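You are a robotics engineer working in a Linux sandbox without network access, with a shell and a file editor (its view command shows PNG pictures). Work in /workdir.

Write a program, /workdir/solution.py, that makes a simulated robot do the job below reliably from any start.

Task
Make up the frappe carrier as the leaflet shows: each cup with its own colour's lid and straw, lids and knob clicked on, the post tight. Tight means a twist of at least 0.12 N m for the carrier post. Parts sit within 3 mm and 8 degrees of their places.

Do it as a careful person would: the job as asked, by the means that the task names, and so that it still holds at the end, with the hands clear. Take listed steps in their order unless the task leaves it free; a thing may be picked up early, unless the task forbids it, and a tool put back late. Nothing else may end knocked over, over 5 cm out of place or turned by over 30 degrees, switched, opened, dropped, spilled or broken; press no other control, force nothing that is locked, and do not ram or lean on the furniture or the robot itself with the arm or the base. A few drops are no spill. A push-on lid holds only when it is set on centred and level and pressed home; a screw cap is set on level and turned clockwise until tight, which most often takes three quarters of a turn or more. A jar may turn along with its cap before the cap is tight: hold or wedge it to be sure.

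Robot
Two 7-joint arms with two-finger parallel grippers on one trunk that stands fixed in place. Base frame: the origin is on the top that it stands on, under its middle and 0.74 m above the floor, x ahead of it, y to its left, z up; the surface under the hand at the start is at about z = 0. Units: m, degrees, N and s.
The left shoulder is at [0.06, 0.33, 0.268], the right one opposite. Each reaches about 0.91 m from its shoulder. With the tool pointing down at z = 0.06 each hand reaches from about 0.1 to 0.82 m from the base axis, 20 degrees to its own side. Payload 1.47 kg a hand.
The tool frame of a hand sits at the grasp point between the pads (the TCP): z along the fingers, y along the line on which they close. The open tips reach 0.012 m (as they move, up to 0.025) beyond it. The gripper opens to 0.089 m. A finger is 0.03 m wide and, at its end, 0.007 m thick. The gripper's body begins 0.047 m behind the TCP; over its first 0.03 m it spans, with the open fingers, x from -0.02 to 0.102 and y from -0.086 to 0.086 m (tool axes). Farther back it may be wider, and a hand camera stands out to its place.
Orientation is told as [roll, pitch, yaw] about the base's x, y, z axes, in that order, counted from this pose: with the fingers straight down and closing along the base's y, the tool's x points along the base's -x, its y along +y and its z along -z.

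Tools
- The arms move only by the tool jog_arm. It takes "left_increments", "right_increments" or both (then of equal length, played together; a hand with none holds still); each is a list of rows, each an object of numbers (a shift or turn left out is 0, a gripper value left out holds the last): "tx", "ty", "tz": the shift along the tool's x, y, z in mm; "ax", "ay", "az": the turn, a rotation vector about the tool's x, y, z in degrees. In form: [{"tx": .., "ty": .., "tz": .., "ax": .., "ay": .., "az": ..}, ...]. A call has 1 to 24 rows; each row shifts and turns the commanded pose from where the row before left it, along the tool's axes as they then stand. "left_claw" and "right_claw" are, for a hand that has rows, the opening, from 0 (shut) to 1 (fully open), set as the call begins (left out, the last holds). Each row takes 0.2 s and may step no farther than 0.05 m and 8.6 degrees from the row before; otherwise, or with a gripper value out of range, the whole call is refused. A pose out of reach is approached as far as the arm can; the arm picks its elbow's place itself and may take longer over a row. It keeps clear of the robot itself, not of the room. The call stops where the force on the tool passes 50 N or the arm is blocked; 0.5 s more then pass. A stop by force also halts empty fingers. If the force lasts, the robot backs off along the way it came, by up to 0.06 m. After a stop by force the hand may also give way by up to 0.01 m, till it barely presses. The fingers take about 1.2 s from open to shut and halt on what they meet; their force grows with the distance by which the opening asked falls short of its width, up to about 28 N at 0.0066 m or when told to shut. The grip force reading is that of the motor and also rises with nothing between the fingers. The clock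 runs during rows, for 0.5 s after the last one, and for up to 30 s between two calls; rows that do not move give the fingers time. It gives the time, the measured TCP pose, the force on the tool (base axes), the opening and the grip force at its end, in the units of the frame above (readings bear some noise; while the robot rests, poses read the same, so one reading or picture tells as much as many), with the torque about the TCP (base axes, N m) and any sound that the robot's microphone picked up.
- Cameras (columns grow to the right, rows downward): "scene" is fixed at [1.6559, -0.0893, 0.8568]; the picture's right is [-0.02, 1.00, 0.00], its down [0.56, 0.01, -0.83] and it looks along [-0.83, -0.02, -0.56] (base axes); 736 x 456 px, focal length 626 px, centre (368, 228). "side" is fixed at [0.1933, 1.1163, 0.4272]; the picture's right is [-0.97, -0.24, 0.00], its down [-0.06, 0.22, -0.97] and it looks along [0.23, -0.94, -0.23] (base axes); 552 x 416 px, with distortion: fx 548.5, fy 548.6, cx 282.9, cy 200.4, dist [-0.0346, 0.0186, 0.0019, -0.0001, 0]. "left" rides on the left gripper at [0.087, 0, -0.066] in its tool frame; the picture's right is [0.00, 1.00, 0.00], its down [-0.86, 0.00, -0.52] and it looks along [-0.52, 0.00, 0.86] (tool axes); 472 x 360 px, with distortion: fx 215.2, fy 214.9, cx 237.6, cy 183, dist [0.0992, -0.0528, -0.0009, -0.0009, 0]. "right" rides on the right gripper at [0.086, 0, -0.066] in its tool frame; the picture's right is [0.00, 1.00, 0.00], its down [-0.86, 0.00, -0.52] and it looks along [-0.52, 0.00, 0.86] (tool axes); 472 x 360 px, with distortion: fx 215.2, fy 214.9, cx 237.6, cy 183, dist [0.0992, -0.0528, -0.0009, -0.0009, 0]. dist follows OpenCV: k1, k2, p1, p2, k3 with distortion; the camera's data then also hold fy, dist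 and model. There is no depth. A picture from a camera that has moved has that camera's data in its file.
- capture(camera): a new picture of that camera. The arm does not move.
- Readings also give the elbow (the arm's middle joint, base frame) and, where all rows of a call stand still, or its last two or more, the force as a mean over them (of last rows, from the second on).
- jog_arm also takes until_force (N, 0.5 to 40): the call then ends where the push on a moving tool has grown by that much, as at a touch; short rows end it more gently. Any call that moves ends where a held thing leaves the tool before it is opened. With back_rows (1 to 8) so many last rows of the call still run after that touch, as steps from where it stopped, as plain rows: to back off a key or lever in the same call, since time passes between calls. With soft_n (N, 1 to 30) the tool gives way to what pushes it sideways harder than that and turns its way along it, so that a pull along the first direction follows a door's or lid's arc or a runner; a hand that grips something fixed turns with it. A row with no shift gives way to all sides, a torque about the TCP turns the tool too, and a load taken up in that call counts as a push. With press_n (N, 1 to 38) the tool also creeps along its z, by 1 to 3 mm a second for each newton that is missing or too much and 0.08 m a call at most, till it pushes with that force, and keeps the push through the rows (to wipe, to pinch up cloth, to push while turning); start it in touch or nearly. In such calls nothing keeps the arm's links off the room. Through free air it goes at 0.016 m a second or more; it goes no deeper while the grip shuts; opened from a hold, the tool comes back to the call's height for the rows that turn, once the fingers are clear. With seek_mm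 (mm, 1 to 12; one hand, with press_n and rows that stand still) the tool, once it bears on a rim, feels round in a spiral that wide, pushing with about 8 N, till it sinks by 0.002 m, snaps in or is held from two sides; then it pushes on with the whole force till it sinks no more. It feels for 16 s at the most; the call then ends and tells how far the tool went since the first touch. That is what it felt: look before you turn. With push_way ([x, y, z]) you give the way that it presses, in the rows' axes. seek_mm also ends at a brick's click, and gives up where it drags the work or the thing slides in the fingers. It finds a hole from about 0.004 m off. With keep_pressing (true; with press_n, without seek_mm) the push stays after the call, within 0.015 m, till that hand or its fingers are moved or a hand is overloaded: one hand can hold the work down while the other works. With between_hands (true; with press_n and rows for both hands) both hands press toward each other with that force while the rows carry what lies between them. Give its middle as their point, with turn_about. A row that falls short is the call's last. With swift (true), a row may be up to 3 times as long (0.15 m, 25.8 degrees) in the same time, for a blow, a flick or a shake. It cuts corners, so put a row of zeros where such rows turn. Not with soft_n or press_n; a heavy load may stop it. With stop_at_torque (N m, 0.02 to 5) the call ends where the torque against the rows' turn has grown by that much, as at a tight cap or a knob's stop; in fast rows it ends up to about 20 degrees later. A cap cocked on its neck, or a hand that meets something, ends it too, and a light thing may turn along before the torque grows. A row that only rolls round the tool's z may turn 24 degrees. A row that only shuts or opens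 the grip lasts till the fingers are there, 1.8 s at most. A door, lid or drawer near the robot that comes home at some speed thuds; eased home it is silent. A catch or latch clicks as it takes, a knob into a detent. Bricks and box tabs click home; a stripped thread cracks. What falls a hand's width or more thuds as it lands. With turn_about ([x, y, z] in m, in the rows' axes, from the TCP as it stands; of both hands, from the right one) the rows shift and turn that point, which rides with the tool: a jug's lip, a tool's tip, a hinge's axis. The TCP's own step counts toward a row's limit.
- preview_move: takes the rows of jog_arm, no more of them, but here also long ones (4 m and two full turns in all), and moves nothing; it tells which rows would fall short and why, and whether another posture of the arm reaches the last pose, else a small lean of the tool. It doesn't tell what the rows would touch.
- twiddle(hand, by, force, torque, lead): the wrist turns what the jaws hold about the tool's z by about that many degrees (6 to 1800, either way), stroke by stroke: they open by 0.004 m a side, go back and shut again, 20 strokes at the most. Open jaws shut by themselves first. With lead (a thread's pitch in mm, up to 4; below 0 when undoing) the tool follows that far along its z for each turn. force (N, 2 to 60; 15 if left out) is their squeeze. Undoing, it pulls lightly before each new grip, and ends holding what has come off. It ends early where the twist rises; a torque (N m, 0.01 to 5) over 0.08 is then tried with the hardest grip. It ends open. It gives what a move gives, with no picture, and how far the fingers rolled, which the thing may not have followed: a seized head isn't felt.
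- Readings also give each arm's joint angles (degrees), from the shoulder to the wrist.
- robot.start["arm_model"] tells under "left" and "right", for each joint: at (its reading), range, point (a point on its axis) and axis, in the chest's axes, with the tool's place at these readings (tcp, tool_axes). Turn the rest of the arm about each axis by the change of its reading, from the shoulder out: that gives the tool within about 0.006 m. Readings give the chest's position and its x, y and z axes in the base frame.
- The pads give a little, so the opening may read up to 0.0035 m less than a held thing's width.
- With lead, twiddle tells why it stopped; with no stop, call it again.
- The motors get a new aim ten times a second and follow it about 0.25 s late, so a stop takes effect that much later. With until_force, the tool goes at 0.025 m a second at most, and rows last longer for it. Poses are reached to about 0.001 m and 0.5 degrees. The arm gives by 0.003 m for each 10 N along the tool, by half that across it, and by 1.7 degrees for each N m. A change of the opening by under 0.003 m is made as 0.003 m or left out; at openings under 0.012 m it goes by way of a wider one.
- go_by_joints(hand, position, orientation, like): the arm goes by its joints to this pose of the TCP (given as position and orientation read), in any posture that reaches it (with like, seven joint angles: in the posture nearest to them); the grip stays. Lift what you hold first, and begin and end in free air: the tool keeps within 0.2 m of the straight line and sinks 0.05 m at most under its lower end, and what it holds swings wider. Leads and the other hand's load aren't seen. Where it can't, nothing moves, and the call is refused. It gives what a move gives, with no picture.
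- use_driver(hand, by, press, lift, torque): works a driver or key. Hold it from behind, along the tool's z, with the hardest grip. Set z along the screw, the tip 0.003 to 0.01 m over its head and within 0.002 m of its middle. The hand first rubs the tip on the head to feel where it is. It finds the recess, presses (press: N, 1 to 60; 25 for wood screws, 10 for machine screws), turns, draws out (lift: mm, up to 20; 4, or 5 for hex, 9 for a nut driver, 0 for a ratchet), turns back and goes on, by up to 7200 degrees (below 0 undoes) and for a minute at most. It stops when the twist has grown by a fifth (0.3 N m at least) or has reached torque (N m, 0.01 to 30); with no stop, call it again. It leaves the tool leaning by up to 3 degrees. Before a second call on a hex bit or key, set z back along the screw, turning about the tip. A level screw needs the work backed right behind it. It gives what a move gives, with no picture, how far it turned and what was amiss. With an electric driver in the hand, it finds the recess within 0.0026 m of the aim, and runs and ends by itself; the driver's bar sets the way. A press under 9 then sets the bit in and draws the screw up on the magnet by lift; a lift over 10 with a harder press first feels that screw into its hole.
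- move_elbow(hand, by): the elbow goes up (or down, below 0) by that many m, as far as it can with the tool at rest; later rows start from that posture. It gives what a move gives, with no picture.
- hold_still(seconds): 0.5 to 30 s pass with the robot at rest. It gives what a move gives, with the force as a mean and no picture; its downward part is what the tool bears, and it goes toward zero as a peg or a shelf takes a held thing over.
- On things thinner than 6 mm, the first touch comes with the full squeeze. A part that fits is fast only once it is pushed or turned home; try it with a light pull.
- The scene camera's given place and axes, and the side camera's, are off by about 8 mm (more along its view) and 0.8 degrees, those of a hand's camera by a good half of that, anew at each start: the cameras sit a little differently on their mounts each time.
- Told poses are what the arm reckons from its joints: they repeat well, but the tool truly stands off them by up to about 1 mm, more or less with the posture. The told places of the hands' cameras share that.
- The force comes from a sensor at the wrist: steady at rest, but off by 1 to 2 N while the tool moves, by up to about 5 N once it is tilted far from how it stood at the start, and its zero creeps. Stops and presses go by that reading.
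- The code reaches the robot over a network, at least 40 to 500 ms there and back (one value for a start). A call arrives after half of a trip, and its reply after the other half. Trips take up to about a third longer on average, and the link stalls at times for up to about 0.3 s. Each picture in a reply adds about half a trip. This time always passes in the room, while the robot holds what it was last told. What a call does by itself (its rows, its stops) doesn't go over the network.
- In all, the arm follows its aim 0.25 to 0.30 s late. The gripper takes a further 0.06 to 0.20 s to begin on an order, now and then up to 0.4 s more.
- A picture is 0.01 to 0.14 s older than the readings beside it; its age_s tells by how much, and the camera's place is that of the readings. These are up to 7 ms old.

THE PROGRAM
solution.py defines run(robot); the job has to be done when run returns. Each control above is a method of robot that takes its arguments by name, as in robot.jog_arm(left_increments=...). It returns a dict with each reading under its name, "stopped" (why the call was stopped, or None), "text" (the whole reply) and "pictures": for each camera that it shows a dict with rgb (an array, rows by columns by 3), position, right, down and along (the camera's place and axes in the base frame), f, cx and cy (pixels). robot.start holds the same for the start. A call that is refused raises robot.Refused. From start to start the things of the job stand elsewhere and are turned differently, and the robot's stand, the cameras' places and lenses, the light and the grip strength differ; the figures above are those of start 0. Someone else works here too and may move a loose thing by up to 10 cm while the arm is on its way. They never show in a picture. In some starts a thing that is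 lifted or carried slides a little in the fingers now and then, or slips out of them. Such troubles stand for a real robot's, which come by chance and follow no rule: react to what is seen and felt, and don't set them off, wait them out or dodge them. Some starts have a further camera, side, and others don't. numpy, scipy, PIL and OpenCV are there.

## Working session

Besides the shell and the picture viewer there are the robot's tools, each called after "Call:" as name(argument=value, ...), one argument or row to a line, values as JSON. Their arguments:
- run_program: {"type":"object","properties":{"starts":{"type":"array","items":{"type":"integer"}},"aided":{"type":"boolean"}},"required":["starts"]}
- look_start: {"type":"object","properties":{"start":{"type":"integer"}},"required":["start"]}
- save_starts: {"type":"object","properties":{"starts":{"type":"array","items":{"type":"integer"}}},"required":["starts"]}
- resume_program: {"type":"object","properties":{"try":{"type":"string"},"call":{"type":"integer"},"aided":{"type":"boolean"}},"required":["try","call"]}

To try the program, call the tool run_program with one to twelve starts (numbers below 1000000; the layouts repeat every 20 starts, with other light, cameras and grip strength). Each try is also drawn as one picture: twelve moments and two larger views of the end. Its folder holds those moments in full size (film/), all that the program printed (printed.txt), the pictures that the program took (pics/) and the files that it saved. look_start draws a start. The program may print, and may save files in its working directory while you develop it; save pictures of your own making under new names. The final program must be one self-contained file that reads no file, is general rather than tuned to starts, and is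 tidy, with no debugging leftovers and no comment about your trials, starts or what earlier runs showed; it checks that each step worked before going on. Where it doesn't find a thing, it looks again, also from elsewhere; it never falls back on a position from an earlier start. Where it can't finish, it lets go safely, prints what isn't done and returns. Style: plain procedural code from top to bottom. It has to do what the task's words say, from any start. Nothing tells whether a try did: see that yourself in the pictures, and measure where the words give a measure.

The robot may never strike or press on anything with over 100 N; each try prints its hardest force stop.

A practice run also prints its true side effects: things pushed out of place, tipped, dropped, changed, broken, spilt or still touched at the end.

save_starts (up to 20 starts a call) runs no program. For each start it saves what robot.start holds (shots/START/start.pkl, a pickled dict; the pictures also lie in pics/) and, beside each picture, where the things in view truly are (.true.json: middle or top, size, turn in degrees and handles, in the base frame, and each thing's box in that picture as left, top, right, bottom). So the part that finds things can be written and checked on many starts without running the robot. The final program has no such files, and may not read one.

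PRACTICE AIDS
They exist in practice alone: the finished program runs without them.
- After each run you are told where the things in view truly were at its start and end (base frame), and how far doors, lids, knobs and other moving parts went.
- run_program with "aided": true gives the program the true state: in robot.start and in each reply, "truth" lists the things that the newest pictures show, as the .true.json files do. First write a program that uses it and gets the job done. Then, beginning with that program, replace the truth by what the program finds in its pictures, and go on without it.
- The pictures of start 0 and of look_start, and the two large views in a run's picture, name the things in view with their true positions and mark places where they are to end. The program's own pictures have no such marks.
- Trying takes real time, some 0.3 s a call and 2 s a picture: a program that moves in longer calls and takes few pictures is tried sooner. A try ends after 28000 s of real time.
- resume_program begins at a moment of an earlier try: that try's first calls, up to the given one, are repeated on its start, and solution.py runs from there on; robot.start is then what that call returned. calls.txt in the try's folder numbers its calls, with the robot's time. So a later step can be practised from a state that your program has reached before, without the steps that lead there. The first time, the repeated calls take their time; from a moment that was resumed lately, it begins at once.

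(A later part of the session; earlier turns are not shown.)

```bash
cd /workdir && W=200 ./L 012_start25 160 300 | grep -v "= look_at\|= recover" | cut -c1-175
```

```text
 160 452.0 = measure_grip 0.6920 milk pot 2 p [ 0.506 -0.2583 0.042 ] tilt 0.3 held [-0.2 -0.4 42. ] -0.8 ERR [-1. 0.6 0. ] tt 1 m 0.69/1.0 v38 
 160 452.0 = measure_carrier True m 0.88/0.3 v38 c [ 0.4677 -0.139 ] 134.62 
 160 452.0 = line_up True milk pot 2 p [ 0.506 -0.2583 0.042 ] tilt 0.3 held [-0.2 -0.4 42. ] -0.8 ERR [-1. 0.6 0. ] tt 1 cpu 2.0
 160 452.0 lower milk pot 2
 161 452.0 > j 2 {'uf': 4} [0.5062,-0.2576,0.0774] [0.4,0.4,-179.8] gap 0.0348 F [0.4,0.0,0.2] 
 162 454.8 > j 3 {'uf': 4} [0.5061,-0.2588,0.0724] [0.5,0.9,-179.8] gap 0.0348 F [0.2,0.1,0.1] 
 163 456.1 > j 10 {'uf': 3} [0.5065,-0.2584,0.0612] [0.0,0.8,-179.8] gap 0.0348 F [0.5,-0.2,0.0] 
 164 458.7 > j 7 {'uf': 3} [0.5057,-0.2581,0.0583] [0.0,0.9,-179.8] gap 0.0348 F [0.7,0.1,0.8] STOP row 5 : touch
 164 460.4 = lower True milk pot 2 p [ 0.5061 -0.2577 0.0163] tilt 0.3 held [-0.2 -0.4 42. ] -0.8 ERR [ -0.9 1.2 -25.7] tt 1 
 165 460.4 > j 1 {'claw': 0.55} [0.5057,-0.2581,0.0583] [0.0,0.9,-179.8] gap 0.0492 F [0.6,0.1,0.6] 
 166 461.7 > j 5 [0.5059,-0.2577,0.1184] [0.0,0.9,-179.8] gap 0.0492 F [0.3,0.2,0.3] 
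 167 463.3 = measure_carrier True m 0.88/0.5 v39 c [ 0.4678 -0.1394] 134.61 
 167 463.3 = measure_seat 0.8979 milk pot 2 p [ 0.5061 -0.2581 0.0163] tilt 0.1 ERR [-0.8 -0.1 0.3] tt 0 m 0.90/0.8 v39 
 167 463.3 = sits True milk pot 2 p [ 0.5061 -0.2581 0.0163] tilt 0.1 ERR [-0.8 -0.1 0.3] tt 0 
 167 463.3 = put_in True milk pot 2 p [ 0.5061 -0.2581 0.0163] tilt 0.1 ERR [-0.8 -0.1 0.3] tt 0 cpu 3.9
 167 463.3 = bring True milk pot 2 p [ 0.5061 -0.2581 0.0163] tilt 0.1 ERR [-0.8 -0.1 0.3] tt 0 cpu 18.0
 167 463.3 CHECKPOINT 167 milk pot 2
 167 463.3 bring milk pot 3
 167 463.3 take milk pot 3
 167 463.3 = plan ([0.2295,0.1599,0.0484],..,0.0350,None) milk pot 3 p [0.2272 0.1552 0.0075] tilt 0.0 ERR [-0.8 -0.8 -0.5] tt 0 
 168 463.3 > j 3 [0.5063,-0.2577,0.2076] [0.0,0.9,-179.8] gap 0.0492 F [0.3,-0.1,0.1] 
 169 467.5 > j 13 {'claw': 0.55} [0.5423,0.0514,0.1088] [5.4,-7.7,-150.1] gap 0.0492 F [0.3,-0.4,0.2] 
 170 470.8 > j 13 {'claw': 0.55} [0.2308,0.1605,0.1085] [-0.2,-20.1,-116.2] gap 0.0492 F [0.4,-0.3,-0.1] 
 171 474.0 = locate True milk pot 3 p [0.2268 0.1553 0.0075] tilt 0.0 ERR [-1.2 -0.7 -0.5] tt 0 m 0.76/1.0 v40 
 172 474.0 > j 1 [0.2298,0.16,0.1037] [-0.2,-20.2,-116.2] gap 0.0492 F [0.2,0.0,0.2] 
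 173 476.1 > j 9 {'uf': 5} [0.2286,0.1599,0.0603] [0.3,-20.0,-116.4] gap 0.0492 F [0.6,-0.3,0.2] 
 174 478.5 > j 4 {'uf': 5} [0.2296,0.1599,0.0477] [0.3,-20.0,-116.4] gap 0.0492 F [0.1,-0.2,0.2] 
 175 479.9 > j 1 {'claw': 0.0} [0.2288,0.1601,0.0481] [0.0,-20.1,-116.2] gap 0.0344 F [0.2,0.1,0.5] 
 176 481.4 = measure_grip 0.6740 milk pot 3 p [0.2257 0.156 0.0087] tilt 0.5 held [ 8.8 -1. 38.8] 19.7 ERR [-1.2 -0.9 0.7] tt 0 m 0.67/1.0 v41 
 176 481.4 = take None milk pot 3 p [0.2257 0.156 0.0087] tilt 0.5 held [ 8.8 -1. 38.8] 19.7 ERR [-1.2 -0.9 0.7] tt 0 cpu 3.0
 176 481.4 put_in milk pot 3
 176 481.4 line_up milk pot 3
 177 481.4 > j 1 [0.229,0.1596,0.0756] [-0.1,-20.2,-116.3] gap 0.0344 F [0.2,-0.3,-0.6] 
 178 483.5 > j 14 [0.4353,-0.0206,0.1056] [-0.2,-19.7,-179.7] gap 0.0344 F [0.5,-0.2,-0.2] 
 179 486.9 > j 5 {'uf': 5} [0.4333,-0.0202,0.0814] [0.3,-19.7,-179.8] gap 0.0344 F [0.0,-0.2,0.2] 
 180 488.5 = measure_grip 0.6613 milk pot 3 p [ 0.4297 -0.0202 0.0417] tilt 2.6 held [10. -0.3 38.6] 22.3 ERR [-0.9 -0.1 0.7] tt 1 m 0.66/1.0 v42 
 180 488.5 = measure_carrier True m 0.82/0.4 v42 c [ 0.4686 -0.1391] 134.48 
 180 488.5 = line_up True milk pot 3 p [ 0.4297 -0.0202 0.0417] tilt 2.6 held [10. -0.3 38.6] 22.3 ERR [-0.9 -0.1 0.7] tt 1 cpu 2.3
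 180 488.5 lower milk pot 3
 181 488.5 > j 2 {'uf': 4} [0.436,-0.0203,0.0751] [0.2,-22.0,-179.9] gap 0.0344 F [0.5,0.0,0.2] 
 182 491.7 > j 3 {'uf': 4} [0.4353,-0.0203,0.0695] [0.2,-22.5,-179.9] gap 0.0344 F [0.6,-0.5,0.0] 
 183 493.1 > j 9 {'uf': 3} [0.4356,-0.0202,0.0588] [0.2,-22.4,-179.9] gap 0.0344 F [0.2,-0.1,0.1] 
 184 495.5 > j 7 {'uf': 3} [0.4357,-0.0201,0.0571] [0.1,-22.4,-179.9] gap 0.0344 F [0.3,0.0,0.8] STOP row 5 : touch
 184 497.1 = lower True milk pot 3 p [ 0.4302 -0.0199 0.0176] tilt 0.1 held [10. -0.3 38.6] 22.3 ERR [ 0.3 0.1 -23.4] tt 1 
 185 497.1 > j 1 {'claw': 0.55} [0.4357,-0.0202,0.057] [0.1,-22.4,-179.9] gap 0.0492 F [0.5,0.0,0.3] 
 186 498.3 > j 5 [0.4353,-0.0197,0.1168] [0.5,-22.3,179.9] gap 0.0492 F [0.6,-0.5,0.0] 
 187 500.2 = measure_carrier True m 0.85/0.4 v43 c [ 0.4689 -0.1386] 134.63 
 187 500.2 = measure_seat 0.8522 milk pot 3 p [ 0.4306 -0.0202 0.0162] tilt 0.2 ERR [-1.3 -0.2 0.2] tt 0 m 0.85/0.8 v43 
 187 500.2 = sits True milk pot 3 p [ 0.4306 -0.0202 0.0162] tilt 0.2 ERR [-1.3 -0.2 0.2] tt 0 
 187 500.2 = put_in True milk pot 3 p [ 0.4306 -0.0202 0.0162] tilt 0.2 ERR [-1.3 -0.2 0.2] tt 0 cpu 3.4
 187 500.2 = bring True milk pot 3 p [ 0.4306 -0.0202 0.0162] tilt 0.2 ERR [-1.3 -0.2 0.2] tt 0 cpu 6.4
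 187 500.2 CHECKPOINT 187 milk pot 3
 187 500.2 bring milk pot 4
 187 500.2 take milk pot 4
 187 500.2 = plan ([0.0726,0.1469,0.0322],..,0.0350,([0.2734,0.1943,0.0219],[-0.9807,-0.1568,0.117])) milk pot 4 p [0.088 0.1286 0.013 ] tilt 81.3 ERR [-0.9 -1.8 0.1] tt 83 
 188 500.2 > j 20 {'claw': 0.55} [0.0725,0.1479,0.0924] [-0.2,-8.7,129.9] gap 0.0492 F [0.1,-0.4,0.3] 
 189 507.9 look_at [0.0796,0.141,0.0151] 0.2000
 190 507.9 > j 2 [0.0726,0.1469,0.1339] [-0.3,-8.7,129.9] gap 0.0492 F [0.5,-0.2,0.2] 
 191 509.6 > j 8 {'claw': 1.0} [0.1251,0.1294,0.171] [0.2,0.0,165.0] gap 0.0888 F [0.1,-0.5,0.3] 
 192 511.9 look_at [0.0796,0.141,0.0151] 0.2000
 193 511.9 > j 3 {'claw': 1.0} [0.125,0.1285,0.1715] [0.2,0.0,165.0] gap 0.0888 F [0.2,-0.4,0.3] 
 194 513.4 = locate False milk pot 4 p [0.0863 0.1321 0.012 ] tilt 67.3 ERR [-1.4 1.5 2.4] tt 83 m 0.70/1.0 v46 cpu 2.1
 194 513.4 = plan ([0.073,0.1502,0.0374],..,0.0350,([0.2734,0.1943,0.0219],[-0.9807,-0.1568,0.117])) milk pot 4 p [0.0863 0.1321 0.012 ] tilt 67.3 ERR [-1.4 1.5 2.4] tt 83 
 195 513.4 > j 10 {'claw': 0.55} [0.0727,0.1509,0.0978] [-0.2,-8.0,126.6] gap 0.0488 F [0.4,-0.1,0.6] 
 196 519.5 = locate True milk pot 4 p [0.0861 0.1324 0.012 ] tilt 67.3 ERR [-1.6 1.8 2.4] tt 83 m 0.53/1.0 v47 
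 197 519.5 > j 1 [0.0727,0.1501,0.092] [0.1,-7.6,126.6] gap 0.0488 F [0.1,-0.2,0.1] 
 198 521.2 > j 9 {'uf': 5} [0.0727,0.1507,0.0489] [0.1,-7.6,126.5] gap 0.0488 F [0.3,-0.2,0.6] 
 199 523.6 > j 4 {'uf': 5} [0.0726,0.1505,0.0374] [-0.2,-8.0,126.1] gap 0.0488 F [0.4,-0.3,0.5] 
 200 525.1 > j 1 {'claw': 0.0} [0.0726,0.1506,0.0376] [-0.2,-8.0,126.1] gap 0.0344 F [0.5,-0.3,0.7] 
 201 526.5 = measure_grip 0.4554 milk pot 4 p [0.0858 0.1327 0.0083] tilt 66.1 held [26.1 -0. 26. ] 74.1 ERR [-2.8 2. -1.1] tt 83 m 0.46/1.0 v48 
 201 526.5 = take ([0.2734,0.1943,0.0219],[-0.9807,-0.1568,0.117]) milk pot 4 p [0.0858 0.1327 0.0083] tilt 66.1 held [26.1 -0. 26. ] 74.1 ERR [-2.8 2. -1.1] tt 83 cpu 7.1
 201 526.5 set_down milk pot 4 ([0.2734,0.1943,0.0219],[-0.9807,-0.1568,0.117])
 202 526.5 > j 4 [0.0725,0.1499,0.1319] [-0.2,-7.9,126.1] gap 0.0344 F [0.0,0.1,-0.2] 
 203 529.1 > j 17 [0.2439,0.1912,0.0938] [-0.1,9.3,-170.8] gap 0.0344 F [0.3,0.0,0.6] 
 204 533.1 > j 6 {'uf': 5} [0.244,0.1891,0.0679] [0.0,9.2,-170.8] gap 0.0344 F [0.3,-0.1,0.3] 
 205 534.9 = measure_grip 0.3703 milk pot 4 p [0.2735 0.1943 0.0464] tilt 83.2 held [26.1 -0.5 26. ] 74.0 ERR [-2.3 -0.9 -2. ] tt 100 m 0.37/1.0 v49 
 206 534.9 > j 3 {'uf': 4} [0.244,0.1894,0.0551] [0.0,9.2,-171.4] gap 0.0344 F [0.1,-0.2,0.4] 
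 207 537.3 > j 12 {'uf': 2.5} [0.2443,0.1897,0.0449] [0.0,9.2,-171.4] gap 0.0344 F [0.1,-0.6,1.1] STOP row 10 : touch
 208 539.9 > j 1 {'claw': 0.55} [0.244,0.1888,0.0451] [0.0,9.2,-171.4] gap 0.0492 F [0.3,-0.5,0.5] 
 209 541.1 > j 6 [0.244,0.1898,0.1053] [-0.1,9.2,-171.4] gap 0.0492 F [0.0,-0.3,0.3] 
 209 543.0 = set_down None milk pot 4 p [0.2738 0.1946 0.0219] tilt 83.3 ERR [ -1.9 -0.6 -26.5] tt 100 
 209 543.0 take milk pot 4
 209 543.0 = plan ([0.2446,0.19,0.042],..,0.0350,([0.2596,0.1921,0.008],[0.0,0.0,1.0])) milk pot 4 p [0.2738 0.1946 0.0219] tilt 83.3 ERR [ -1.9 -0.6 -26.5] tt 100 
 210 543.0 > j 19 {'claw': 0.55} [0.2435,0.1902,0.3512] [21.3,4.3,-92.0] gap 0.0492 F [0.1,-0.3,0.6] 
 211 548.9 > j 19 {'claw': 0.55} [0.243,0.1901,0.5309] [22.0,3.5,-89.6] gap 0.0492 F [0.3,-0.4,0.5] 
 212 550.8 > j 19 {'claw': 0.55} [0.2614,0.279,0.4073] [22.5,-4.2,-76.7] gap 0.0492 F [0.8,-0.3,0.6] 
 212 552.8 PRINT milk pot 4: the arm fell short
 212 552.8 recover
 213 552.8 > j 1 {'claw': 0.69} [0.2611,0.2793,0.4074] [22.5,-4.2,-76.7] gap 0.0612 F [0.2,-0.2,0.6] 
 214 554.1 > j 6 [0.2604,0.2788,0.4155] [22.5,-4.1,-76.7] gap 0.0612 F [0.3,0.0,0.2] 
 214 555.0 take milk pot 4
 214 555.0 = plan ([0.2496,0.1908,0.0402],..,0.0350,([0.2547,0.1791,0.0219],[0.3545,0.9277,0.117])) milk pot 4 p [0.2738 0.1946 0.0219] tilt 83.3 ERR [ -1.9 -0.6 -26.5] tt 100
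 215 555.0 > j 7 [0.2606,0.2775,0.4165] [22.5,-4.2,-76.7] gap 0.0612 F [0.4,-0.4,0.4] 
 216 557.5 > j 17 {'claw': 0.55} [0.2605,0.2769,0.4177] [22.4,-4.3,-76.3] gap 0.0492 F [0.4,-0.1,0.3] 
 217 558.8 > j 17 {'claw': 0.55} [0.4428,0.2855,-0.0169] [20.8,-4.7,-64.9] gap 0.0492 F [0.9,-0.4,2.0] STOP row 15 : passed its limit at 50 N (the readings are from after the 
 217 562.4 PRINT milk pot 4: the arm was stopped: row 15 : passed its limit at 50 N (the readings are from after the stop)
 217 562.4 recover
 218 562.4 > j 1 {'claw': 0.69} [0.443,0.2857,-0.0158] [21.0,-4.3,-64.9] gap 0.0608 F [2.0,0.6,2.2] 
 219 563.6 > j 6 [0.4421,0.2857,0.0538] [21.2,-4.3,-64.9] gap 0.0612 F [0.0,-0.4,0.2] 
 219 565.4 take milk pot 4
 219 565.4 = plan ([0.2496,0.1908,0.0402],..,0.0350,([0.2547,0.1791,0.0219],[0.3545,0.9277,0.117])) milk pot 4 p [0.2738 0.1946 0.0219] tilt 83.3 ERR [ -1.9 -0.6 -26.5] tt 100
 220 565.4 > j 15 {'claw': 0.55} [0.25,0.1906,0.1007] [-0.2,6.8,9.1] gap 0.0492 F [0.1,-0.2,0.5] 
 221 571.8 look_at [0.2617,0.1921,0.0235] 0.2000
 222 571.8 > j 16 {'claw': 1.0} [0.2643,0.1938,0.1007] [-2.9,0.0,-83.7] gap 0.0888 F [0.0,-0.4,0.7] 
 223 576.4 > j 16 {'claw': 1.0} [0.2775,0.1964,0.1288] [-0.2,0.0,-164.7] gap 0.0888 F [0.2,-0.3,0.3] 
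 224 580.4 look_at [0.2617,0.1921,0.0235] 0.2000
 225 580.4 > j 17 {'claw': 1.0} [0.2573,0.2072,0.1277] [0.1,0.0,-75.4] gap 0.0888 F [0.1,-0.2,0.3] 
 226 584.9 = locate False milk pot 4 p [0.2756 0.195 0.0222] tilt 84.8 ERR [-1.1 -0.9 0.5] tt 83 m 0.78/1.0 v52 cpu 3.5
 226 584.9 = plan ([0.2511,0.1898,0.0399],..,0.0350,([0.2547,0.1791,0.0219],[0.3545,0.9277,0.117])) milk pot 4 p [0.2756 0.195 0.0222] tilt 84.8 ERR [-1.1 -0.9 0.5] tt 83 
 227 584.9 > j 21 {'claw': 0.55} [0.2557,0.2043,0.4396] [-0.9,0.3,-59.7] gap 0.0488 F [0.1,-0.4,0.5] 
 228 592.5 > j 20 {'claw': 0.55} [0.2568,0.1923,0.0539] [-0.5,3.7,-8.1] gap 0.0488 F [0.3,-0.3,0.5] 
 228 597.4 PRINT milk pot 4: the arm fell short
 228 597.4 recover
 229 597.4 > j 1 {'claw': 0.68} [0.2568,0.1923,0.0539] [-0.5,3.7,-8.2] gap 0.0608 F [0.4,-0.3,0.6] 
 230 598.6 > j 6 [0.2568,0.1918,0.1235] [-0.5,3.7,-8.2] gap 0.0608 F [0.4,-0.2,-0.1] 
 230 600.5 take milk pot 4
 230 600.5 = plan ([0.2467,0.1889,0.0427],..,0.0350,([0.3284,0.0029,0.0219],[-0.6231,-0.7733,0.117])) milk pot 4 p [0.2756 0.195 0.0222] tilt 84.8 ERR [-1.1 -0.9 0.5] tt 83 cp
 231 600.5 > j 15 {'claw': 0.55} [0.2508,0.1903,0.1035] [3.4,1.9,-96.8] gap 0.0488 F [0.2,-0.9,0.4] 
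 232 606.3 > j 14 {'claw': 0.55} [0.2467,0.1889,0.1032] [-0.1,9.9,-167.9] gap 0.0488 F [0.0,-0.1,0.3] 
 233 609.7 = locate True milk pot 4 p [0.2761 0.1954 0.0222] tilt 84.7 ERR [-0.5 -0.5 0.5] tt 83 m 0.67/1.0 v53 
 234 609.7 > j 1 [0.2467,0.189,0.0974] [-0.1,9.8,-167.8] gap 0.0488 F [0.2,-0.4,0.3] 
 235 611.7 > j 9 {'uf': 5} [0.2479,0.1897,0.0546] [-0.1,9.3,-168.0] gap 0.0488 F [0.3,-0.6,0.5] 
 236 614.2 > j 4 {'uf': 5} [0.2471,0.1897,0.0431] [0.1,9.8,-168.0] gap 0.0488 F [-0.1,-0.5,0.5] 
 237 615.6 > j 1 {'claw': 0.0} [0.2471,0.1897,0.0432] [0.1,9.8,-168.0] gap 0.034 F [0.1,-0.4,0.4] 
 238 617.0 = measure_grip 0.5778 milk pot 4 p [0.2759 0.1961 0.0201] tilt 81.4 held [25.1 -0.4 27.8] 71.6 ERR [-1.7 0.2 -0.9] tt 83 m 0.58/1.0 v54 
 238 617.0 = take ([0.3284,0.0029,0.0219],[-0.6231,-0.7733,0.117]) milk pot 4 p [0.2759 0.1961 0.0201] tilt 81.4 held [25.1 -0.4 27.8] 71.6 ERR [-1.7 0.2 -0.9] tt 83 cpu 4.1
 238 617.0 set_down milk pot 4 ([0.3284,0.0029,0.0219],[-0.6231,-0.7733,0.117])
 239 617.0 > j 3 [0.2461,0.1891,0.1091] [0.1,9.8,-168.0] gap 0.034 F [0.0,-0.6,0.3] 
 240 619.6 > j 14 [0.3136,-0.0238,0.0933] [-15.2,10.8,-134.0] gap 0.034 F [0.4,0.2,0.1] 
 241 623.1 > j 5 {'uf': 5} [0.3131,-0.0239,0.0689] [-15.1,11.3,-133.6] gap 0.034 F [0.6,-0.7,0.3] 
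 242 624.7 = measure_grip 0.4957 milk pot 4 p [0.3282 0.0039 0.0481] tilt 84.9 held [25.9 -1. 27.6] 72.9 ERR [-1.5 0. -1.6] tt 85 m 0.50/1.0 v55 
 243 624.7 > j 3 {'uf': 4} [0.313,-0.0239,0.0554] [-14.9,9.7,-133.6] gap 0.034 F [0.2,-0.3,0.5] 
 244 627.0 > j 12 {'uf': 2.5} [0.3141,-0.0245,0.0425] [-14.9,9.7,-133.6] gap 0.034 F [0.4,-0.3,0.9] STOP row 11 : touch
 245 629.9 > j 1 {'claw': 0.55} [0.3141,-0.0245,0.0424] [-14.9,9.7,-133.6] gap 0.0492 F [0.3,-0.3,0.6] 
 246 631.2 > j 5 [0.3135,-0.0248,0.1023] [-14.8,9.7,-133.6] gap 0.0492 F [0.4,-0.7,0.6] 
 246 632.8 = set_down None milk pot 4 p [0.3289 0.0028 0.0219] tilt 83.3 ERR [ -0.8 -1.1 -27.5] tt 85 
 246 632.8 take milk pot 4
 246 632.8 = plan ([0.3164,-0.0209,0.0443],..,0.0350,([0.2596,0.1921,0.008],[0.0,0.0,1.0])) milk pot 4 p [0.3289 0.0028 0.0219] tilt 83.3 ERR [ -0.8 -1.1 -27.5] tt 85 
 247 632.8 > j 2 [0.3138,-0.0246,0.1413] [-14.8,9.8,-133.6] gap 0.0492 F [0.0,-0.2,0.8] 
 248 634.8 > j 17 {'claw': 0.55} [0.315,-0.0233,0.141] [-14.5,-17.1,130.4] gap 0.0492 F [0.3,-0.4,0.6] 
 249 638.8 > j 17 {'claw': 0.55} [0.3161,-0.0215,0.1039] [16.2,-21.9,43.2] gap 0.0492 F [0.1,0.2,0.4] 
 250 642.9 look_at [0.3231,-0.0098,0.0235] 0.2000
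 251 642.9 > j 3 [0.3158,-0.0219,0.1808] [16.0,-22.0,43.2] gap 0.0492 F [0.1,-0.2,0.8] 
 252 644.7 > j 16 {'claw': 1.0} [0.3273,-0.0105,0.128] [-10.1,-7.7,134.5] gap 0.0888 F [0.5,-0.2,0.4] 
 253 648.6 > j 15 {'claw': 1.0} [0.337,-0.0016,0.1284] [-0.1,-0.2,-150.3] gap 0.0888 F [0.2,-0.2,0.2] 
 254 652.2 look_at [0.3231,-0.0098,0.0235] 0.2000
 255 652.2 > j 21 {'claw': 1.0} [0.2898,0.0233,0.1791] [0.0,0.2,-44.8] gap 0.0888 F [0.4,-0.3,0.6] 
 256 657.4 = locate False milk pot 4 p [0.3314 0.0005 0.0218] tilt 82.6 ERR [-1.1 -0.5 -0.4] tt 83 m 0.77/1.0 v58 cpu 2.3
 256 657.4 = plan ([0.3196,-0.0233,0.0445],..,0.0350,([0.2596,0.1921,0.008],[0.0,0.0,1.0])) milk pot 4 p [0.3314 0.0005 0.0218] tilt 82.6 ERR [-1.1 -0.5 -0.4] tt 83 
 257 657.4 > j 1 [0.2891,0.023,0.1984] [0.1,0.2,-44.8] gap 0.0888 F [0.4,-0.3,0.4] 
 258 660.8 > j 24 {'claw': 0.55} [0.306,-0.0014,0.1825] [-14.3,0.1,172.4] gap 0.0488 F [0.7,-0.1,0.7] 
 259 666.3 > j 24 {'claw': 0.55} [0.3206,-0.0233,0.1048] [16.2,-21.8,44.4] gap 0.0488 F [0.4,-0.2,0.4] 
 260 671.8 = locate True milk pot 4 p [0.3313 0.0004 0.0218] tilt 82.7 ERR [-1.2 -0.6 -0.4] tt 83 m 0.82/1.0 v59 
 261 671.8 > j 1 [0.3192,-0.0232,0.0995] [15.7,-21.4,44.1] gap 0.0488 F [0.3,-0.2,0.9] 
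 262 673.5 > j 9 {'uf': 5} [0.3191,-0.0231,0.0564] [16.2,-21.8,44.0] gap 0.0488 F [0.5,0.0,1.1] 
 263 675.9 > j 4 {'uf': 5} [0.3201,-0.0236,0.0446] [15.8,-21.4,44.6] gap 0.0488 F [0.7,0.0,0.7] 
 264 677.4 > j 1 {'claw': 0.0} [0.3198,-0.0234,0.0449] [15.8,-21.5,44.6] gap 0.0348 F [0.4,-0.4,0.9] 
 265 678.8 = measure_grip 0.6856 milk pot 4 p [0.3315 0.0005 0.0223] tilt 83.4 held [-15.1 0.3 31.5] -61.0 ERR [-1.1 -0.4 -0.1] tt 83 m 0.69/1.0 v60 
 265 678.8 = take ([0.2596,0.1921,0.008],[0.0,0.0,1.0]) milk pot 4 p [0.3315 0.0005 0.0223] tilt 83.4 held [-15.1 0.3 31.5] -61.0 ERR [-1.1 -0.4 -0.1] tt 83 cpu 5.6
 265 678.8 set_down milk pot 4 ([0.2596,0.1921,0.008],[0.0,0.0,1.0])
 266 678.8 > j 4 [0.3193,-0.0237,0.14] [15.8,-21.5,44.5] gap 0.0348 F [0.5,0.0,0.8] 
 267 681.6 > j 19 [0.3058,0.0539,0.1973] [-9.7,-24.2,161.6] gap 0.0348 F [0.7,-0.2,0.7] 
 268 686.0 > j 19 [0.2927,0.1265,0.1279] [-42.1,4.5,-96.1] gap 0.0348 F [0.4,-0.3,0.3] 
 269 690.6 > j 18 [0.28,0.1923,0.0865] [0.3,61.0,0.3] gap 0.0348 F [0.5,0.0,0.2] 
 270 694.8 > j 6 {'uf': 5} [0.2798,0.1915,0.0613] [0.3,60.9,0.2] gap 0.0348 F [0.9,0.4,-0.1] 
 271 696.8 = measure_grip 0.8666 milk pot 4 p [0.2584 0.1912 0.0328] tilt 1.5 held [-14.5 -0.4 32.6] -59.4 ERR [-0.3 -0.8 2.8] tt 1 m 0.87/1.0 v61 
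 272 696.8 > j 3 {'uf': 4} [0.2808,0.1929,0.0502] [-0.9,59.2,-0.8] gap 0.0348 F [1.2,0.1,0.0] 
 273 699.1 > j 13 {'uf': 2.5} [0.2807,0.1924,0.0396] [0.0,59.4,0.0] gap 0.0348 F [0.7,-0.1,1.3] STOP row 10 : touch
 274 701.6 > j 1 {'claw': 0.55} [0.2807,0.1924,0.0395] [0.0,59.3,0.0] gap 0.0492 F [0.9,0.1,0.6] 
 275 702.9 > j 6 [0.2811,0.1917,0.0995] [0.0,59.3,0.0] gap 0.0492 F [0.7,-0.1,0.2] 
 275 704.7 = set_down None milk pot 4 p [0.26 0.192 0.008] tilt 0.0 ERR [ 1. 0. -22.] tt 1 
 275 704.7 take milk pot 4
 275 704.7 = plan ([0.26,0.192,0.0498],..,0.0350,None) milk pot 4 p [0.26 0.192 0.008] tilt 0.0 ERR [ 1. 0. -22.] tt 1 
 276 704.7 > j 20 {'claw': 0.55} [0.2599,0.1922,0.1106] [-0.2,0.2,-105.1] gap 0.0492 F [0.6,-0.2,0.6] 
 277 710.3 = locate True milk pot 4 p [0.2596 0.1917 0.008 ] tilt 0.0 ERR [-1.4 -0.3 0. ] tt 0 m 0.86/1.0 v62 
 278 710.3 > j 1 [0.2588,0.1916,0.1044] [-0.1,-0.2,-105.0] gap 0.0492 F [0.4,-0.2,0.8] 
 279 712.6 > j 9 {'uf': 5} [0.2603,0.1924,0.0617] [-0.2,-0.2,-105.1] gap 0.0492 F [0.5,-0.4,0.5] 
 280 715.1 > j 4 {'uf': 5} [0.2598,0.1917,0.0502] [0.3,-0.1,-105.0] gap 0.0492 F [0.5,-0.2,0.5] 
 281 716.5 > j 1 {'claw': 0.0} [0.2597,0.1917,0.0498] [0.3,0.2,-104.7] gap 0.0344 F [0.5,-0.2,1.1] 
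 282 717.9 = measure_grip 0.7595 milk pot 4 p [0.2594 0.1932 0.0081] tilt 3.1 held [ 1.2 -0.9 41.7] 2.9 ERR [-0.8 -1.5 0.1] tt 0 m 0.76/1.0 v63 
 282 717.9 = take None milk pot 4 p [0.2594 0.1932 0.0081] tilt 3.1 held [ 1.2 -0.9 41.7] 2.9 ERR [-0.8 -1.5 0.1] tt 0 cpu 3.2
 282 717.9 put_in milk pot 4
 282 717.9 line_up milk pot 4
 283 717.9 > j 1 [0.26,0.191,0.0654] [0.3,0.2,-104.7] gap 0.0344 F [0.6,-0.2,0.1] 
 284 720.1 > j 17 [0.3501,-0.0979,0.1083] [0.2,-2.9,-105.1] gap 0.0344 F [0.6,-0.1,0.5] 
 285 724.1 > j 6 {'uf': 5} [0.3521,-0.0974,0.0828] [0.1,-2.9,-105.1] gap 0.0344 F [0.5,-0.1,0.5] 
 286 726.0 = measure_grip 0.7123 milk pot 4 p [ 0.351 -0.0976 0.0413] tilt 0.5 held [ 1.6 -1.1 41.5] 3.4 ERR [-1. -0.7 0.3] tt 3 m 0.71/1.0 v64 
 286 726.0 = measure_carrier True m 0.87/0.4 v64 c [ 0.4683 -0.1386] 134.57 
 286 726.0 = line_up True milk pot 4 p [ 0.351 -0.0976 0.0413] tilt 0.5 held [ 1.6 -1.1 41.5] 3.4 ERR [-1. -0.7 0.3] tt 3 cpu 2.1
 286 726.0 lower milk pot 4
 287 726.0 > j 2 {'uf': 4} [0.3512,-0.097,0.0772] [0.3,-3.4,-105.1] gap 0.0344 F [0.5,0.0,0.6] 
 288 728.9 > j 3 {'uf': 4} [0.3502,-0.0983,0.0715] [0.3,-3.4,-105.1] gap 0.0344 F [0.5,0.1,0.6] 
 289 730.1 > j 9 {'uf': 3} [0.3509,-0.0972,0.0612] [0.3,-3.4,-105.1] gap 0.0344 F [0.7,0.3,0.4] 
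 290 732.5 > j 7 {'uf': 3} [0.3508,-0.0972,0.0586] [0.3,-3.4,-105.1] gap 0.0344 F [0.7,-0.4,1.4] STOP row 5 : touch
 290 734.1 = lower True milk pot 4 p [ 0.3498 -0.0978 0.0171] tilt 0.0 held [ 1.6 -1.1 41.5] 3.4 ERR [ -2.3 -0.8 -23.9] tt 3 
 291 734.1 > j 1 {'claw': 0.55} [0.3508,-0.0972,0.0586] [0.3,-3.4,-105.1] gap 0.0492 F [0.7,-0.2,0.9] 
 292 735.3 > j 6 [0.3511,-0.0974,0.1187] [0.3,-3.3,-105.1] gap 0.0492 F [0.7,-0.2,1.1] 
 293 737.2 = measure_carrier True m 0.89/0.5 v65 c [ 0.4679 -0.1387] 134.68 
 293 737.2 = measure_seat 0.8804 milk pot 4 p [ 0.3494 -0.0978 0.0162] tilt 0.1 ERR [-1.6 -0.8 0.2] tt 0 m 0.88/0.8 v65 
 293 737.2 = sits True milk pot 4 p [ 0.3494 -0.0978 0.0162] tilt 0.1 ERR [-1.6 -0.8 0.2] tt 0 
 293 737.2 = put_in True milk pot 4 p [ 0.3494 -0.0978 0.0162] tilt 0.1 ERR [-1.6 -0.8 0.2] tt 0 cpu 3.4
 293 737.2 = bring True milk pot 4 p [ 0.3494 -0.0978 0.0162] tilt 0.1 ERR [-1.6 -0.8 0.2] tt 0 cpu 38.6
 293 737.2 CHECKPOINT 293 milk pot 4
 293 737.2 bring sugar tin
 293 737.2 take sugar tin
 293 737.2 = plan ([0.3794,0.041,0.0796],..,0.0390,None) sugar tin p [0.3794 0.041 0.0086] tilt 0.0 ERR [-1.6 0. 0.6] tt 0 
 294 737.2 > j 8 {'claw': 0.6} [0.3791,0.0415,0.1391] [-0.1,0.0,-128.5] gap 0.0532 F [0.2,-0.1,0.7] 
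 295 742.2 = locate False sugar tin p [0.3564 0.022 0.017 ] tilt 29.8 ERR [-11.4 -8.5 4.5] tt 0 m 0.68/1.0 v66 
 295 742.2 = plan ([0.384,0.044,0.0786],..,0.0390,None) sugar tin p [0.3564 0.022 0.017 ] tilt 29.8 ERR [-11.4 -8.5 4.5] tt 0 
 296 742.2 > j 10 {'claw': 0.6} [0.384,0.0442,0.1386] [-0.1,-29.9,-141.5] gap 0.0532 F [0.6,0.0,0.2] 
 297 747.3 = locate False sugar tin p [0.3798 0.0409 0.0082] tilt 0.0 ERR [-1.2 -0.1 0.2] tt 0 m 0.57/1.0 v67 
 297 747.3 = plan ([0.3798,0.0409,0.0792],..,0.0390,None) sugar tin p [0.3798 0.0409 0.0082] tilt 0.0 ERR [-1.2 -0.1 0.2] tt 0 
 298 747.3 > j 6 {'claw': 0.6} [0.3797,0.0408,0.1391] [0.1,0.1,-133.8] gap 0.0532 F [0.6,0.0,0.7] 
 299 752.0 = locate False sugar tin p [0.36 0.0207 0.0164] tilt 27.7 ERR [-9.6 -9.3 4.5] tt 0 m 0.67/1.0 v68 
 299 752.0 = plan ([0.3837,0.0436,0.0793],..,0.0390,None) sugar tin p [0.36 0.0207 0.0164] tilt 27.7 ERR [-9.6 -9.3 4.5] tt 0 
 300 752.0 > j 6 {'claw': 0.6} [0.3837,0.0436,0.1393] [0.1,-27.7,-135.8] gap 0.0532 F [0.5,-0.1,0.3] 
```

```bash
cd /workdir && W=200 ./L 012_start26 588 625 | grep -v "= look_at\|= recover" | cut -c1-175; grep -l preview runs/*/calls.txt | head; ls runs/012_start26/v1[0-4]*.jpg | tail -40 | tr '\n' ' '
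```

```text
 588 1441.5 > j 1 {'claw': 0.0} [0.2469,0.1151,0.1647] [0.0,0.1,-82.3] gap 0.0077 F [0.0,-0.7,0.5] 
 589 1443.2 = measure_grip 0.7040 green straw p [0.2473 0.1157 0.0105] tilt 0.2 held [ 0.2 0.5 154.2] 0.0 ERR [1.6 0.5 0.5] tt 0 m 0.70/0.7 v117 
 590 1443.2 > j 6 [0.2474,0.1152,0.2057] [-0.2,-0.2,-82.4] gap 0.0077 F [0.0,-0.7,0.0] 
 590 1446.9 = take None green straw p [0.2474 0.1149 0.0515] tilt 0.4 held [ 0.2 0.5 154.2] 0.0 ERR [ 1.8 0.2 41.5] tt 0 cpu 4.1
 590 1446.9 put_in green straw
 590 1446.9 line_up green straw
 591 1446.9 > j 19 [0.3817,0.0326,0.2087] [-0.1,0.2,-94.3] gap 0.0 F [0.4,-0.5,-0.1] STOP row 7 : the held thing left the tool
 591 1449.3 PRINT green straw: the green straw slipped out of the fingers
 591 1449.3 recover
 592 1449.3 > j 3 {'claw': 0.25} [0.3815,0.0321,0.2584] [0.1,0.2,-94.3] gap 0.0221 F [-0.1,-0.7,-0.2] 
 592 1450.8 seek green straw
 592 1450.8 look_at [0.382,0.0333,0.02] 0.3200
 593 1450.8 > j 12 {'claw': 1.0} [0.451,0.0731,0.2276] [0.2,-0.2,-149.9] gap 0.089 F [0.0,-0.6,0.2] 
 594 1454.3 look_at [0.382,0.0333,0.02] 0.3200
 595 1454.3 > j 22 {'claw': 1.0} [0.3129,0.0737,0.228] [0.3,0.2,-30.4] gap 0.089 F [0.0,-0.6,0.3] 
 596 1460.6 = seek None green straw p [0.338 0.0586 0.011 ] tilt 76.7 ERR [0.8 1.1 1.2] tt 78 cpu 2.4
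 596 1460.6 take green straw
 596 1460.6 = plan None green straw p [0.338 0.0586 0.011 ] tilt 76.7 ERR [0.8 1.1 1.2] tt 78 
 596 1460.6 = plan None green straw p [0.338 0.0586 0.011 ] tilt 76.7 ERR [0.8 1.1 1.2] tt 78 
 596 1460.6 seek green straw
 596 1460.6 look_at [0.338,0.0586,0.02] 0.3200
 597 1460.6 > j 10 {'claw': 1.0} [0.3176,0.1359,0.2277] [-0.2,0.0,-74.7] gap 0.089 F [-0.1,-0.7,0.2] 
 598 1466.7 look_at [0.338,0.0586,0.02] 0.3200
 599 1466.7 > j 13 {'claw': 1.0} [0.3683,0.0698,0.2275] [0.0,0.1,-151.2] gap 0.089 F [-0.1,-0.5,0.5] 
 600 1471.3 > j 12 {'claw': 1.0} [0.407,0.0187,0.2271] [-0.2,0.1,150.0] gap 0.089 F [-0.1,-0.6,0.0] 
 601 1474.6 = seek None green straw p [0.3798 0.0349 0.0213] tilt 81.2 ERR [ 42.6 -25. 5.8] tt 78 
 601 1474.6 PRINT green straw: there is no way to take the green straw
 601 1474.6 recover
 602 1474.6 > j 1 {'claw': 1.0} [0.4071,0.0188,0.2271] [-0.2,0.1,150.1] gap 0.089 F [0.0,-0.6,-0.1] 
 603 1477.2 > j 6 [0.4069,0.0183,0.2983] [-0.2,0.1,150.1] gap 0.089 F [-0.1,-1.1,-0.3] 
 603 1479.3 take green straw
 603 1479.3 = plan None green straw p [0.3798 0.0349 0.0213] tilt 81.2 ERR [ 42.6 -25. 5.8] tt 78 
 603 1479.3 = plan None green straw p [0.3798 0.0349 0.0213] tilt 81.2 ERR [ 42.6 -25. 5.8] tt 78 
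 603 1479.3 seek green straw
 603 1479.3 look_at [0.3798,0.0349,0.02] 0.3200
 604 1479.3 > j 8 {'claw': 1.0} [0.4595,0.034,0.2267] [0.2,-0.1,179.8] gap 0.089 F [-0.2,-1.0,0.2] 
 605 1482.7 look_at [0.3798,0.0349,0.02] 0.3200
 606 1482.7 > j 13 {'claw': 1.0} [0.3825,0.0668,0.2269] [0.3,0.0,-103.5] gap 0.089 F [0.2,-0.6,-0.1] 
 607 1487.5 > j 12 {'claw': 1.0} [0.3237,0.0917,0.228] [0.2,-0.1,-45.0] gap 0.089 F [0.0,-0.8,0.3] 
 608 1490.8 = seek None green straw p [0.3384 0.0591 0.0123] tilt 78.6 ERR [1.1 0.4 0.2] tt 78 cpu 2.8
 608 1490.8 PRINT green straw: there is no way to take the green straw
 608 1490.8 recover
 609 1490.8 > j 1 {'claw': 1.0} [0.3238,0.0916,0.2281] [0.2,-0.1,-45.0] gap 0.089 F [0.0,-0.6,0.1] 
 610 1494.2 > j 6 [0.3236,0.0915,0.2978] [0.3,-0.1,-45.0] gap 0.089 F [0.1,-0.8,-0.2] 
 610 1496.3 take green straw
 610 1496.3 = plan None green straw p [0.3384 0.0591 0.0123] tilt 78.6 ERR [1.1 0.4 0.2] tt 78 
 610 1496.3 = plan None green straw p [0.3384 0.0591 0.0123] tilt 78.6 ERR [1.1 0.4 0.2] tt 78 
 610 1496.3 seek green straw
 610 1496.3 look_at [0.3384,0.0591,0.02] 0.3200
 611 1496.3 > j 11 {'claw': 1.0} [0.3385,0.1387,0.2273] [-0.4,-0.1,-89.9] gap 0.089 F [0.0,-0.8,0.1] 
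 612 1500.2 look_at [0.3384,0.0591,0.02] 0.3200
 613 1500.2 > j 13 {'claw': 1.0} [0.3698,0.0613,0.2278] [-0.2,0.0,-166.1] gap 0.089 F [-0.1,-0.8,0.1] 
 614 1504.8 > j 12 {'claw': 1.0} [0.3944,0.0029,0.2282] [-0.2,0.0,135.2] gap 0.089 F [-0.2,-0.5,0.1] 
 615 1508.1 = seek None green straw p [ 0.506 -0.0336 0.0235] tilt 85.7 ERR [ 38.8 -20.8 2.1] tt 78 
 615 1508.1 PRINT green straw: there is no way to take the green straw
 615 1508.1 recover
 616 1508.1 > j 1 {'claw': 1.0} [0.3944,0.003,0.2282] [-0.2,0.0,135.2] gap 0.089 F [-0.1,-0.6,0.0] 
 617 1510.6 > j 6 [0.3942,0.0028,0.2975] [-0.2,0.0,135.2] gap 0.089 F [-0.1,-0.7,0.1] 
 617 1512.7 take green straw
 617 1512.7 = plan ([0.3759,0.0383,0.0461],..,0.0080,None) green straw p [ 0.506 -0.0336 0.0235] tilt 85.7 ERR [ 38.8 -20.8 2.1] tt 78 
 618 1512.7 > j 17 {'claw': 0.25} [0.3761,0.0381,0.1065] [19.5,39.0,165.7] gap 0.0218 F [1.2,-2.7,-0.9] 
 619 1517.6 = locate False green straw p [ 0.5299 -0.032 0.0276] tilt 30.2 ERR [ 98.2 -32. 65.3] tt 78 m 0.59/0.4 v126 
 619 1517.6 = plan ([0.4665,0.0133,0.1613],..,0.0080,None) green straw p [ 0.5299 -0.032 0.0276] tilt 30.2 ERR [ 98.2 -32. 65.3] tt 78 
 620 1517.6 > j 19 {'claw': 0.25} [0.4668,0.0128,0.2215] [29.4,-7.5,-112.5] gap 0.0218 F [0.5,-1.8,-0.6] 
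 621 1525.5 = locate False green straw p [0.3418 0.0643 0.0256] tilt 88.8 ERR [ 1.8 -1.3 0.2] tt 78 m 0.79/0.8 v127 
 621 1525.5 = plan None green straw p [0.3418 0.0643 0.0256] tilt 88.8 ERR [ 1.8 -1.3 0.2] tt 78 
 621 1525.5 = plan None green straw p [0.3418 0.0643 0.0256] tilt 88.8 ERR [ 1.8 -1.3 0.2] tt 78 
 621 1525.5 seek green straw
 621 1525.5 look_at [0.3418,0.0643,0.02] 0.3200
 622 1525.5 > j 14 {'claw': 1.0} [0.4209,0.0648,0.2276] [-0.1,0.1,-179.9] gap 0.0883 F [0.0,-0.7,0.1] 
 623 1532.4 look_at [0.3418,0.0643,0.02] 0.3200
 624 1532.4 > j 13 {'claw': 1.0} [0.3441,0.0959,0.2269] [0.1,0.1,-103.7] gap 0.0883 F [-0.1,-0.6,0.0] 
 625 1537.1 > j 12 {'claw': 1.0} [0.2855,0.121,0.2278] [-0.3,-0.3,-44.9] gap 0.0883 F [0.2,-0.5,0.0] 
runs/009_start0/calls.txt
runs/012_start26/v100.jpg runs/012_start26/v101.jpg runs/012_start26/v102.jpg runs/012_start26/v103.jpg runs/012_start26/v104.jpg runs/012_start26/v105.jpg runs/012_start26/v106.jpg runs/012_start26/v107.jpg runs/012_start26/v108.jpg runs/012_start26/v109.jpg runs/012_start26/v110.jpg runs/012_start26/v111.jpg runs/012_start26/v112.jpg runs/012_start26/v113.jpg runs/012_start26/v114.jpg runs/012_start26/v115.jpg runs/012_start26/v116.jpg runs/012_start26/v117.jpg runs/012_start26/v126.jpg runs/012_start26/v127.jpg runs/012_start26/v130.jpg runs/012_start26/v131.jpg runs/012_start26/v132.jpg runs/012_start26/v133.jpg 
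```

View /workdir/runs/012_start26/film.png

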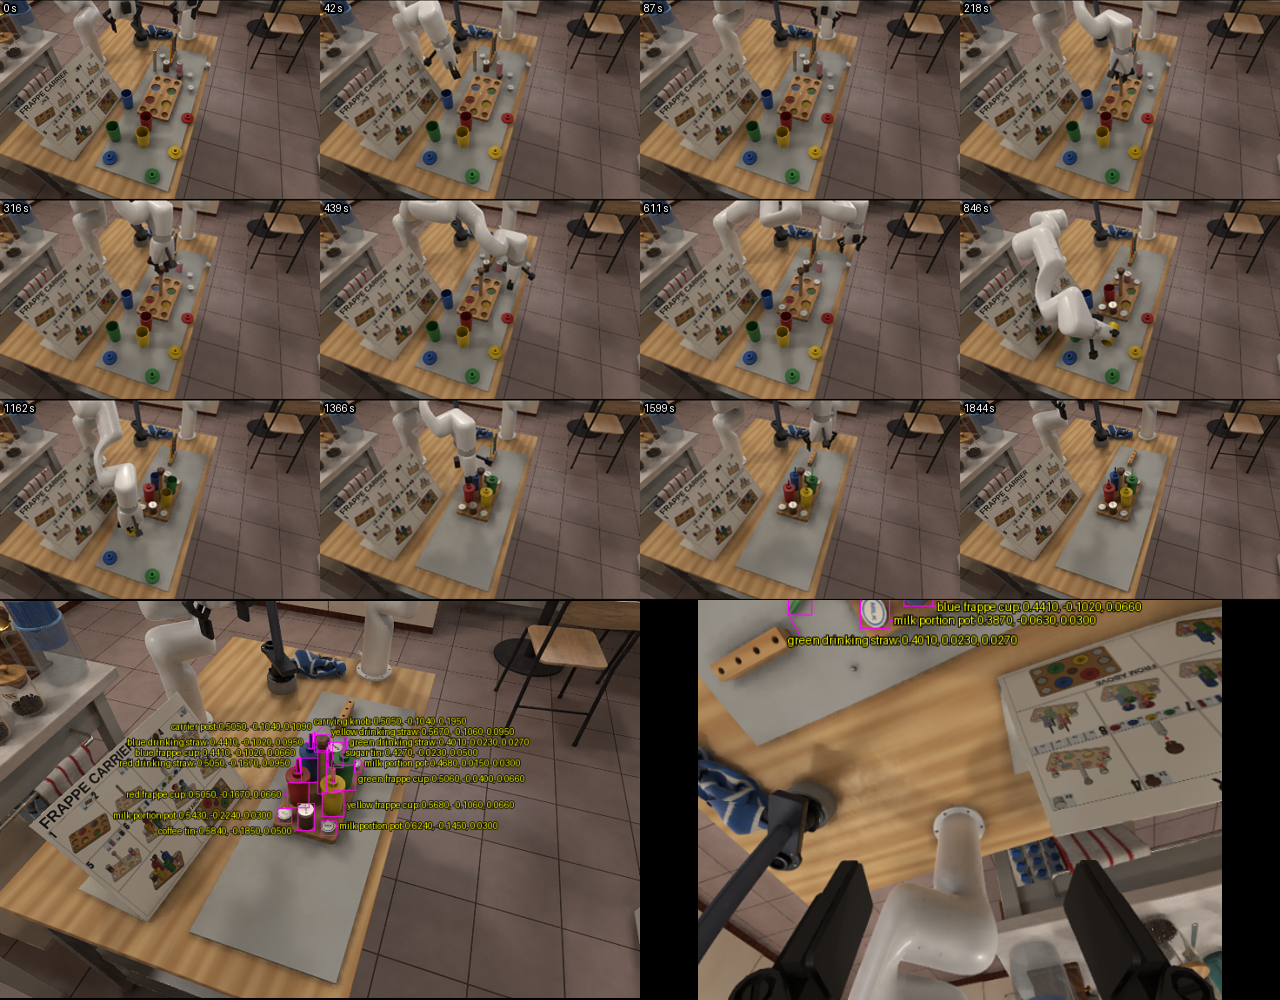

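```bash
cd /workdir && grep -n preview runs/009_start0/calls.txt | cut -c1-300; ls runs/009_start0 | head -30 | tr '\n' ' '; grep -n -i -A6 "preview" runs/009_start0/*.txt | cut -c1-600 | head -40; python3 -c "import mujoco" ; pip list 2>/dev/null | head -40 | tr '\n' ';' | sed 's/  */ /g'
```

```text
31:31 87.6 s preview_move
32:32 87.9 s preview_move
33:33 88.2 s preview_move
34:34 88.6 s preview_move
35:35 88.9 s preview_move
36:36 89.2 s preview_move
37:37 89.5 s preview_move
38:38 89.8 s preview_move
39:39 90.1 s preview_move
40:40 90.4 s preview_move
41:41 90.8 s preview_move
42:42 91.1 s preview_move
built.py calls.txt film film.png log.txt pics printed.txt solution.py texts.txt runs/009_start0/calls.txt:31:31 87.6 s preview_move
runs/009_start0/calls.txt:32:32 87.9 s preview_move
runs/009_start0/calls.txt:33:33 88.2 s preview_move
runs/009_start0/calls.txt:34:34 88.6 s preview_move
runs/009_start0/calls.txt:35:35 88.9 s preview_move
runs/009_start0/calls.txt:36:36 89.2 s preview_move
runs/009_start0/calls.txt:37:37 89.5 s preview_move
runs/009_start0/calls.txt:38:38 89.8 s preview_move
runs/009_start0/calls.txt:39:39 90.1 s preview_move
runs/009_start0/calls.txt:40:40 90.4 s preview_move
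runs/009_start0/calls.txt:41:41 90.8 s preview_move
runs/009_start0/calls.txt:42:42 91.1 s preview_move
runs/009_start0/calls.txt-43-43 93.2 s jog_arm
runs/009_start0/calls.txt-44-44 94.8 s jog_arm
runs/009_start0/calls.txt-45-45 96.6 s jog_arm
```

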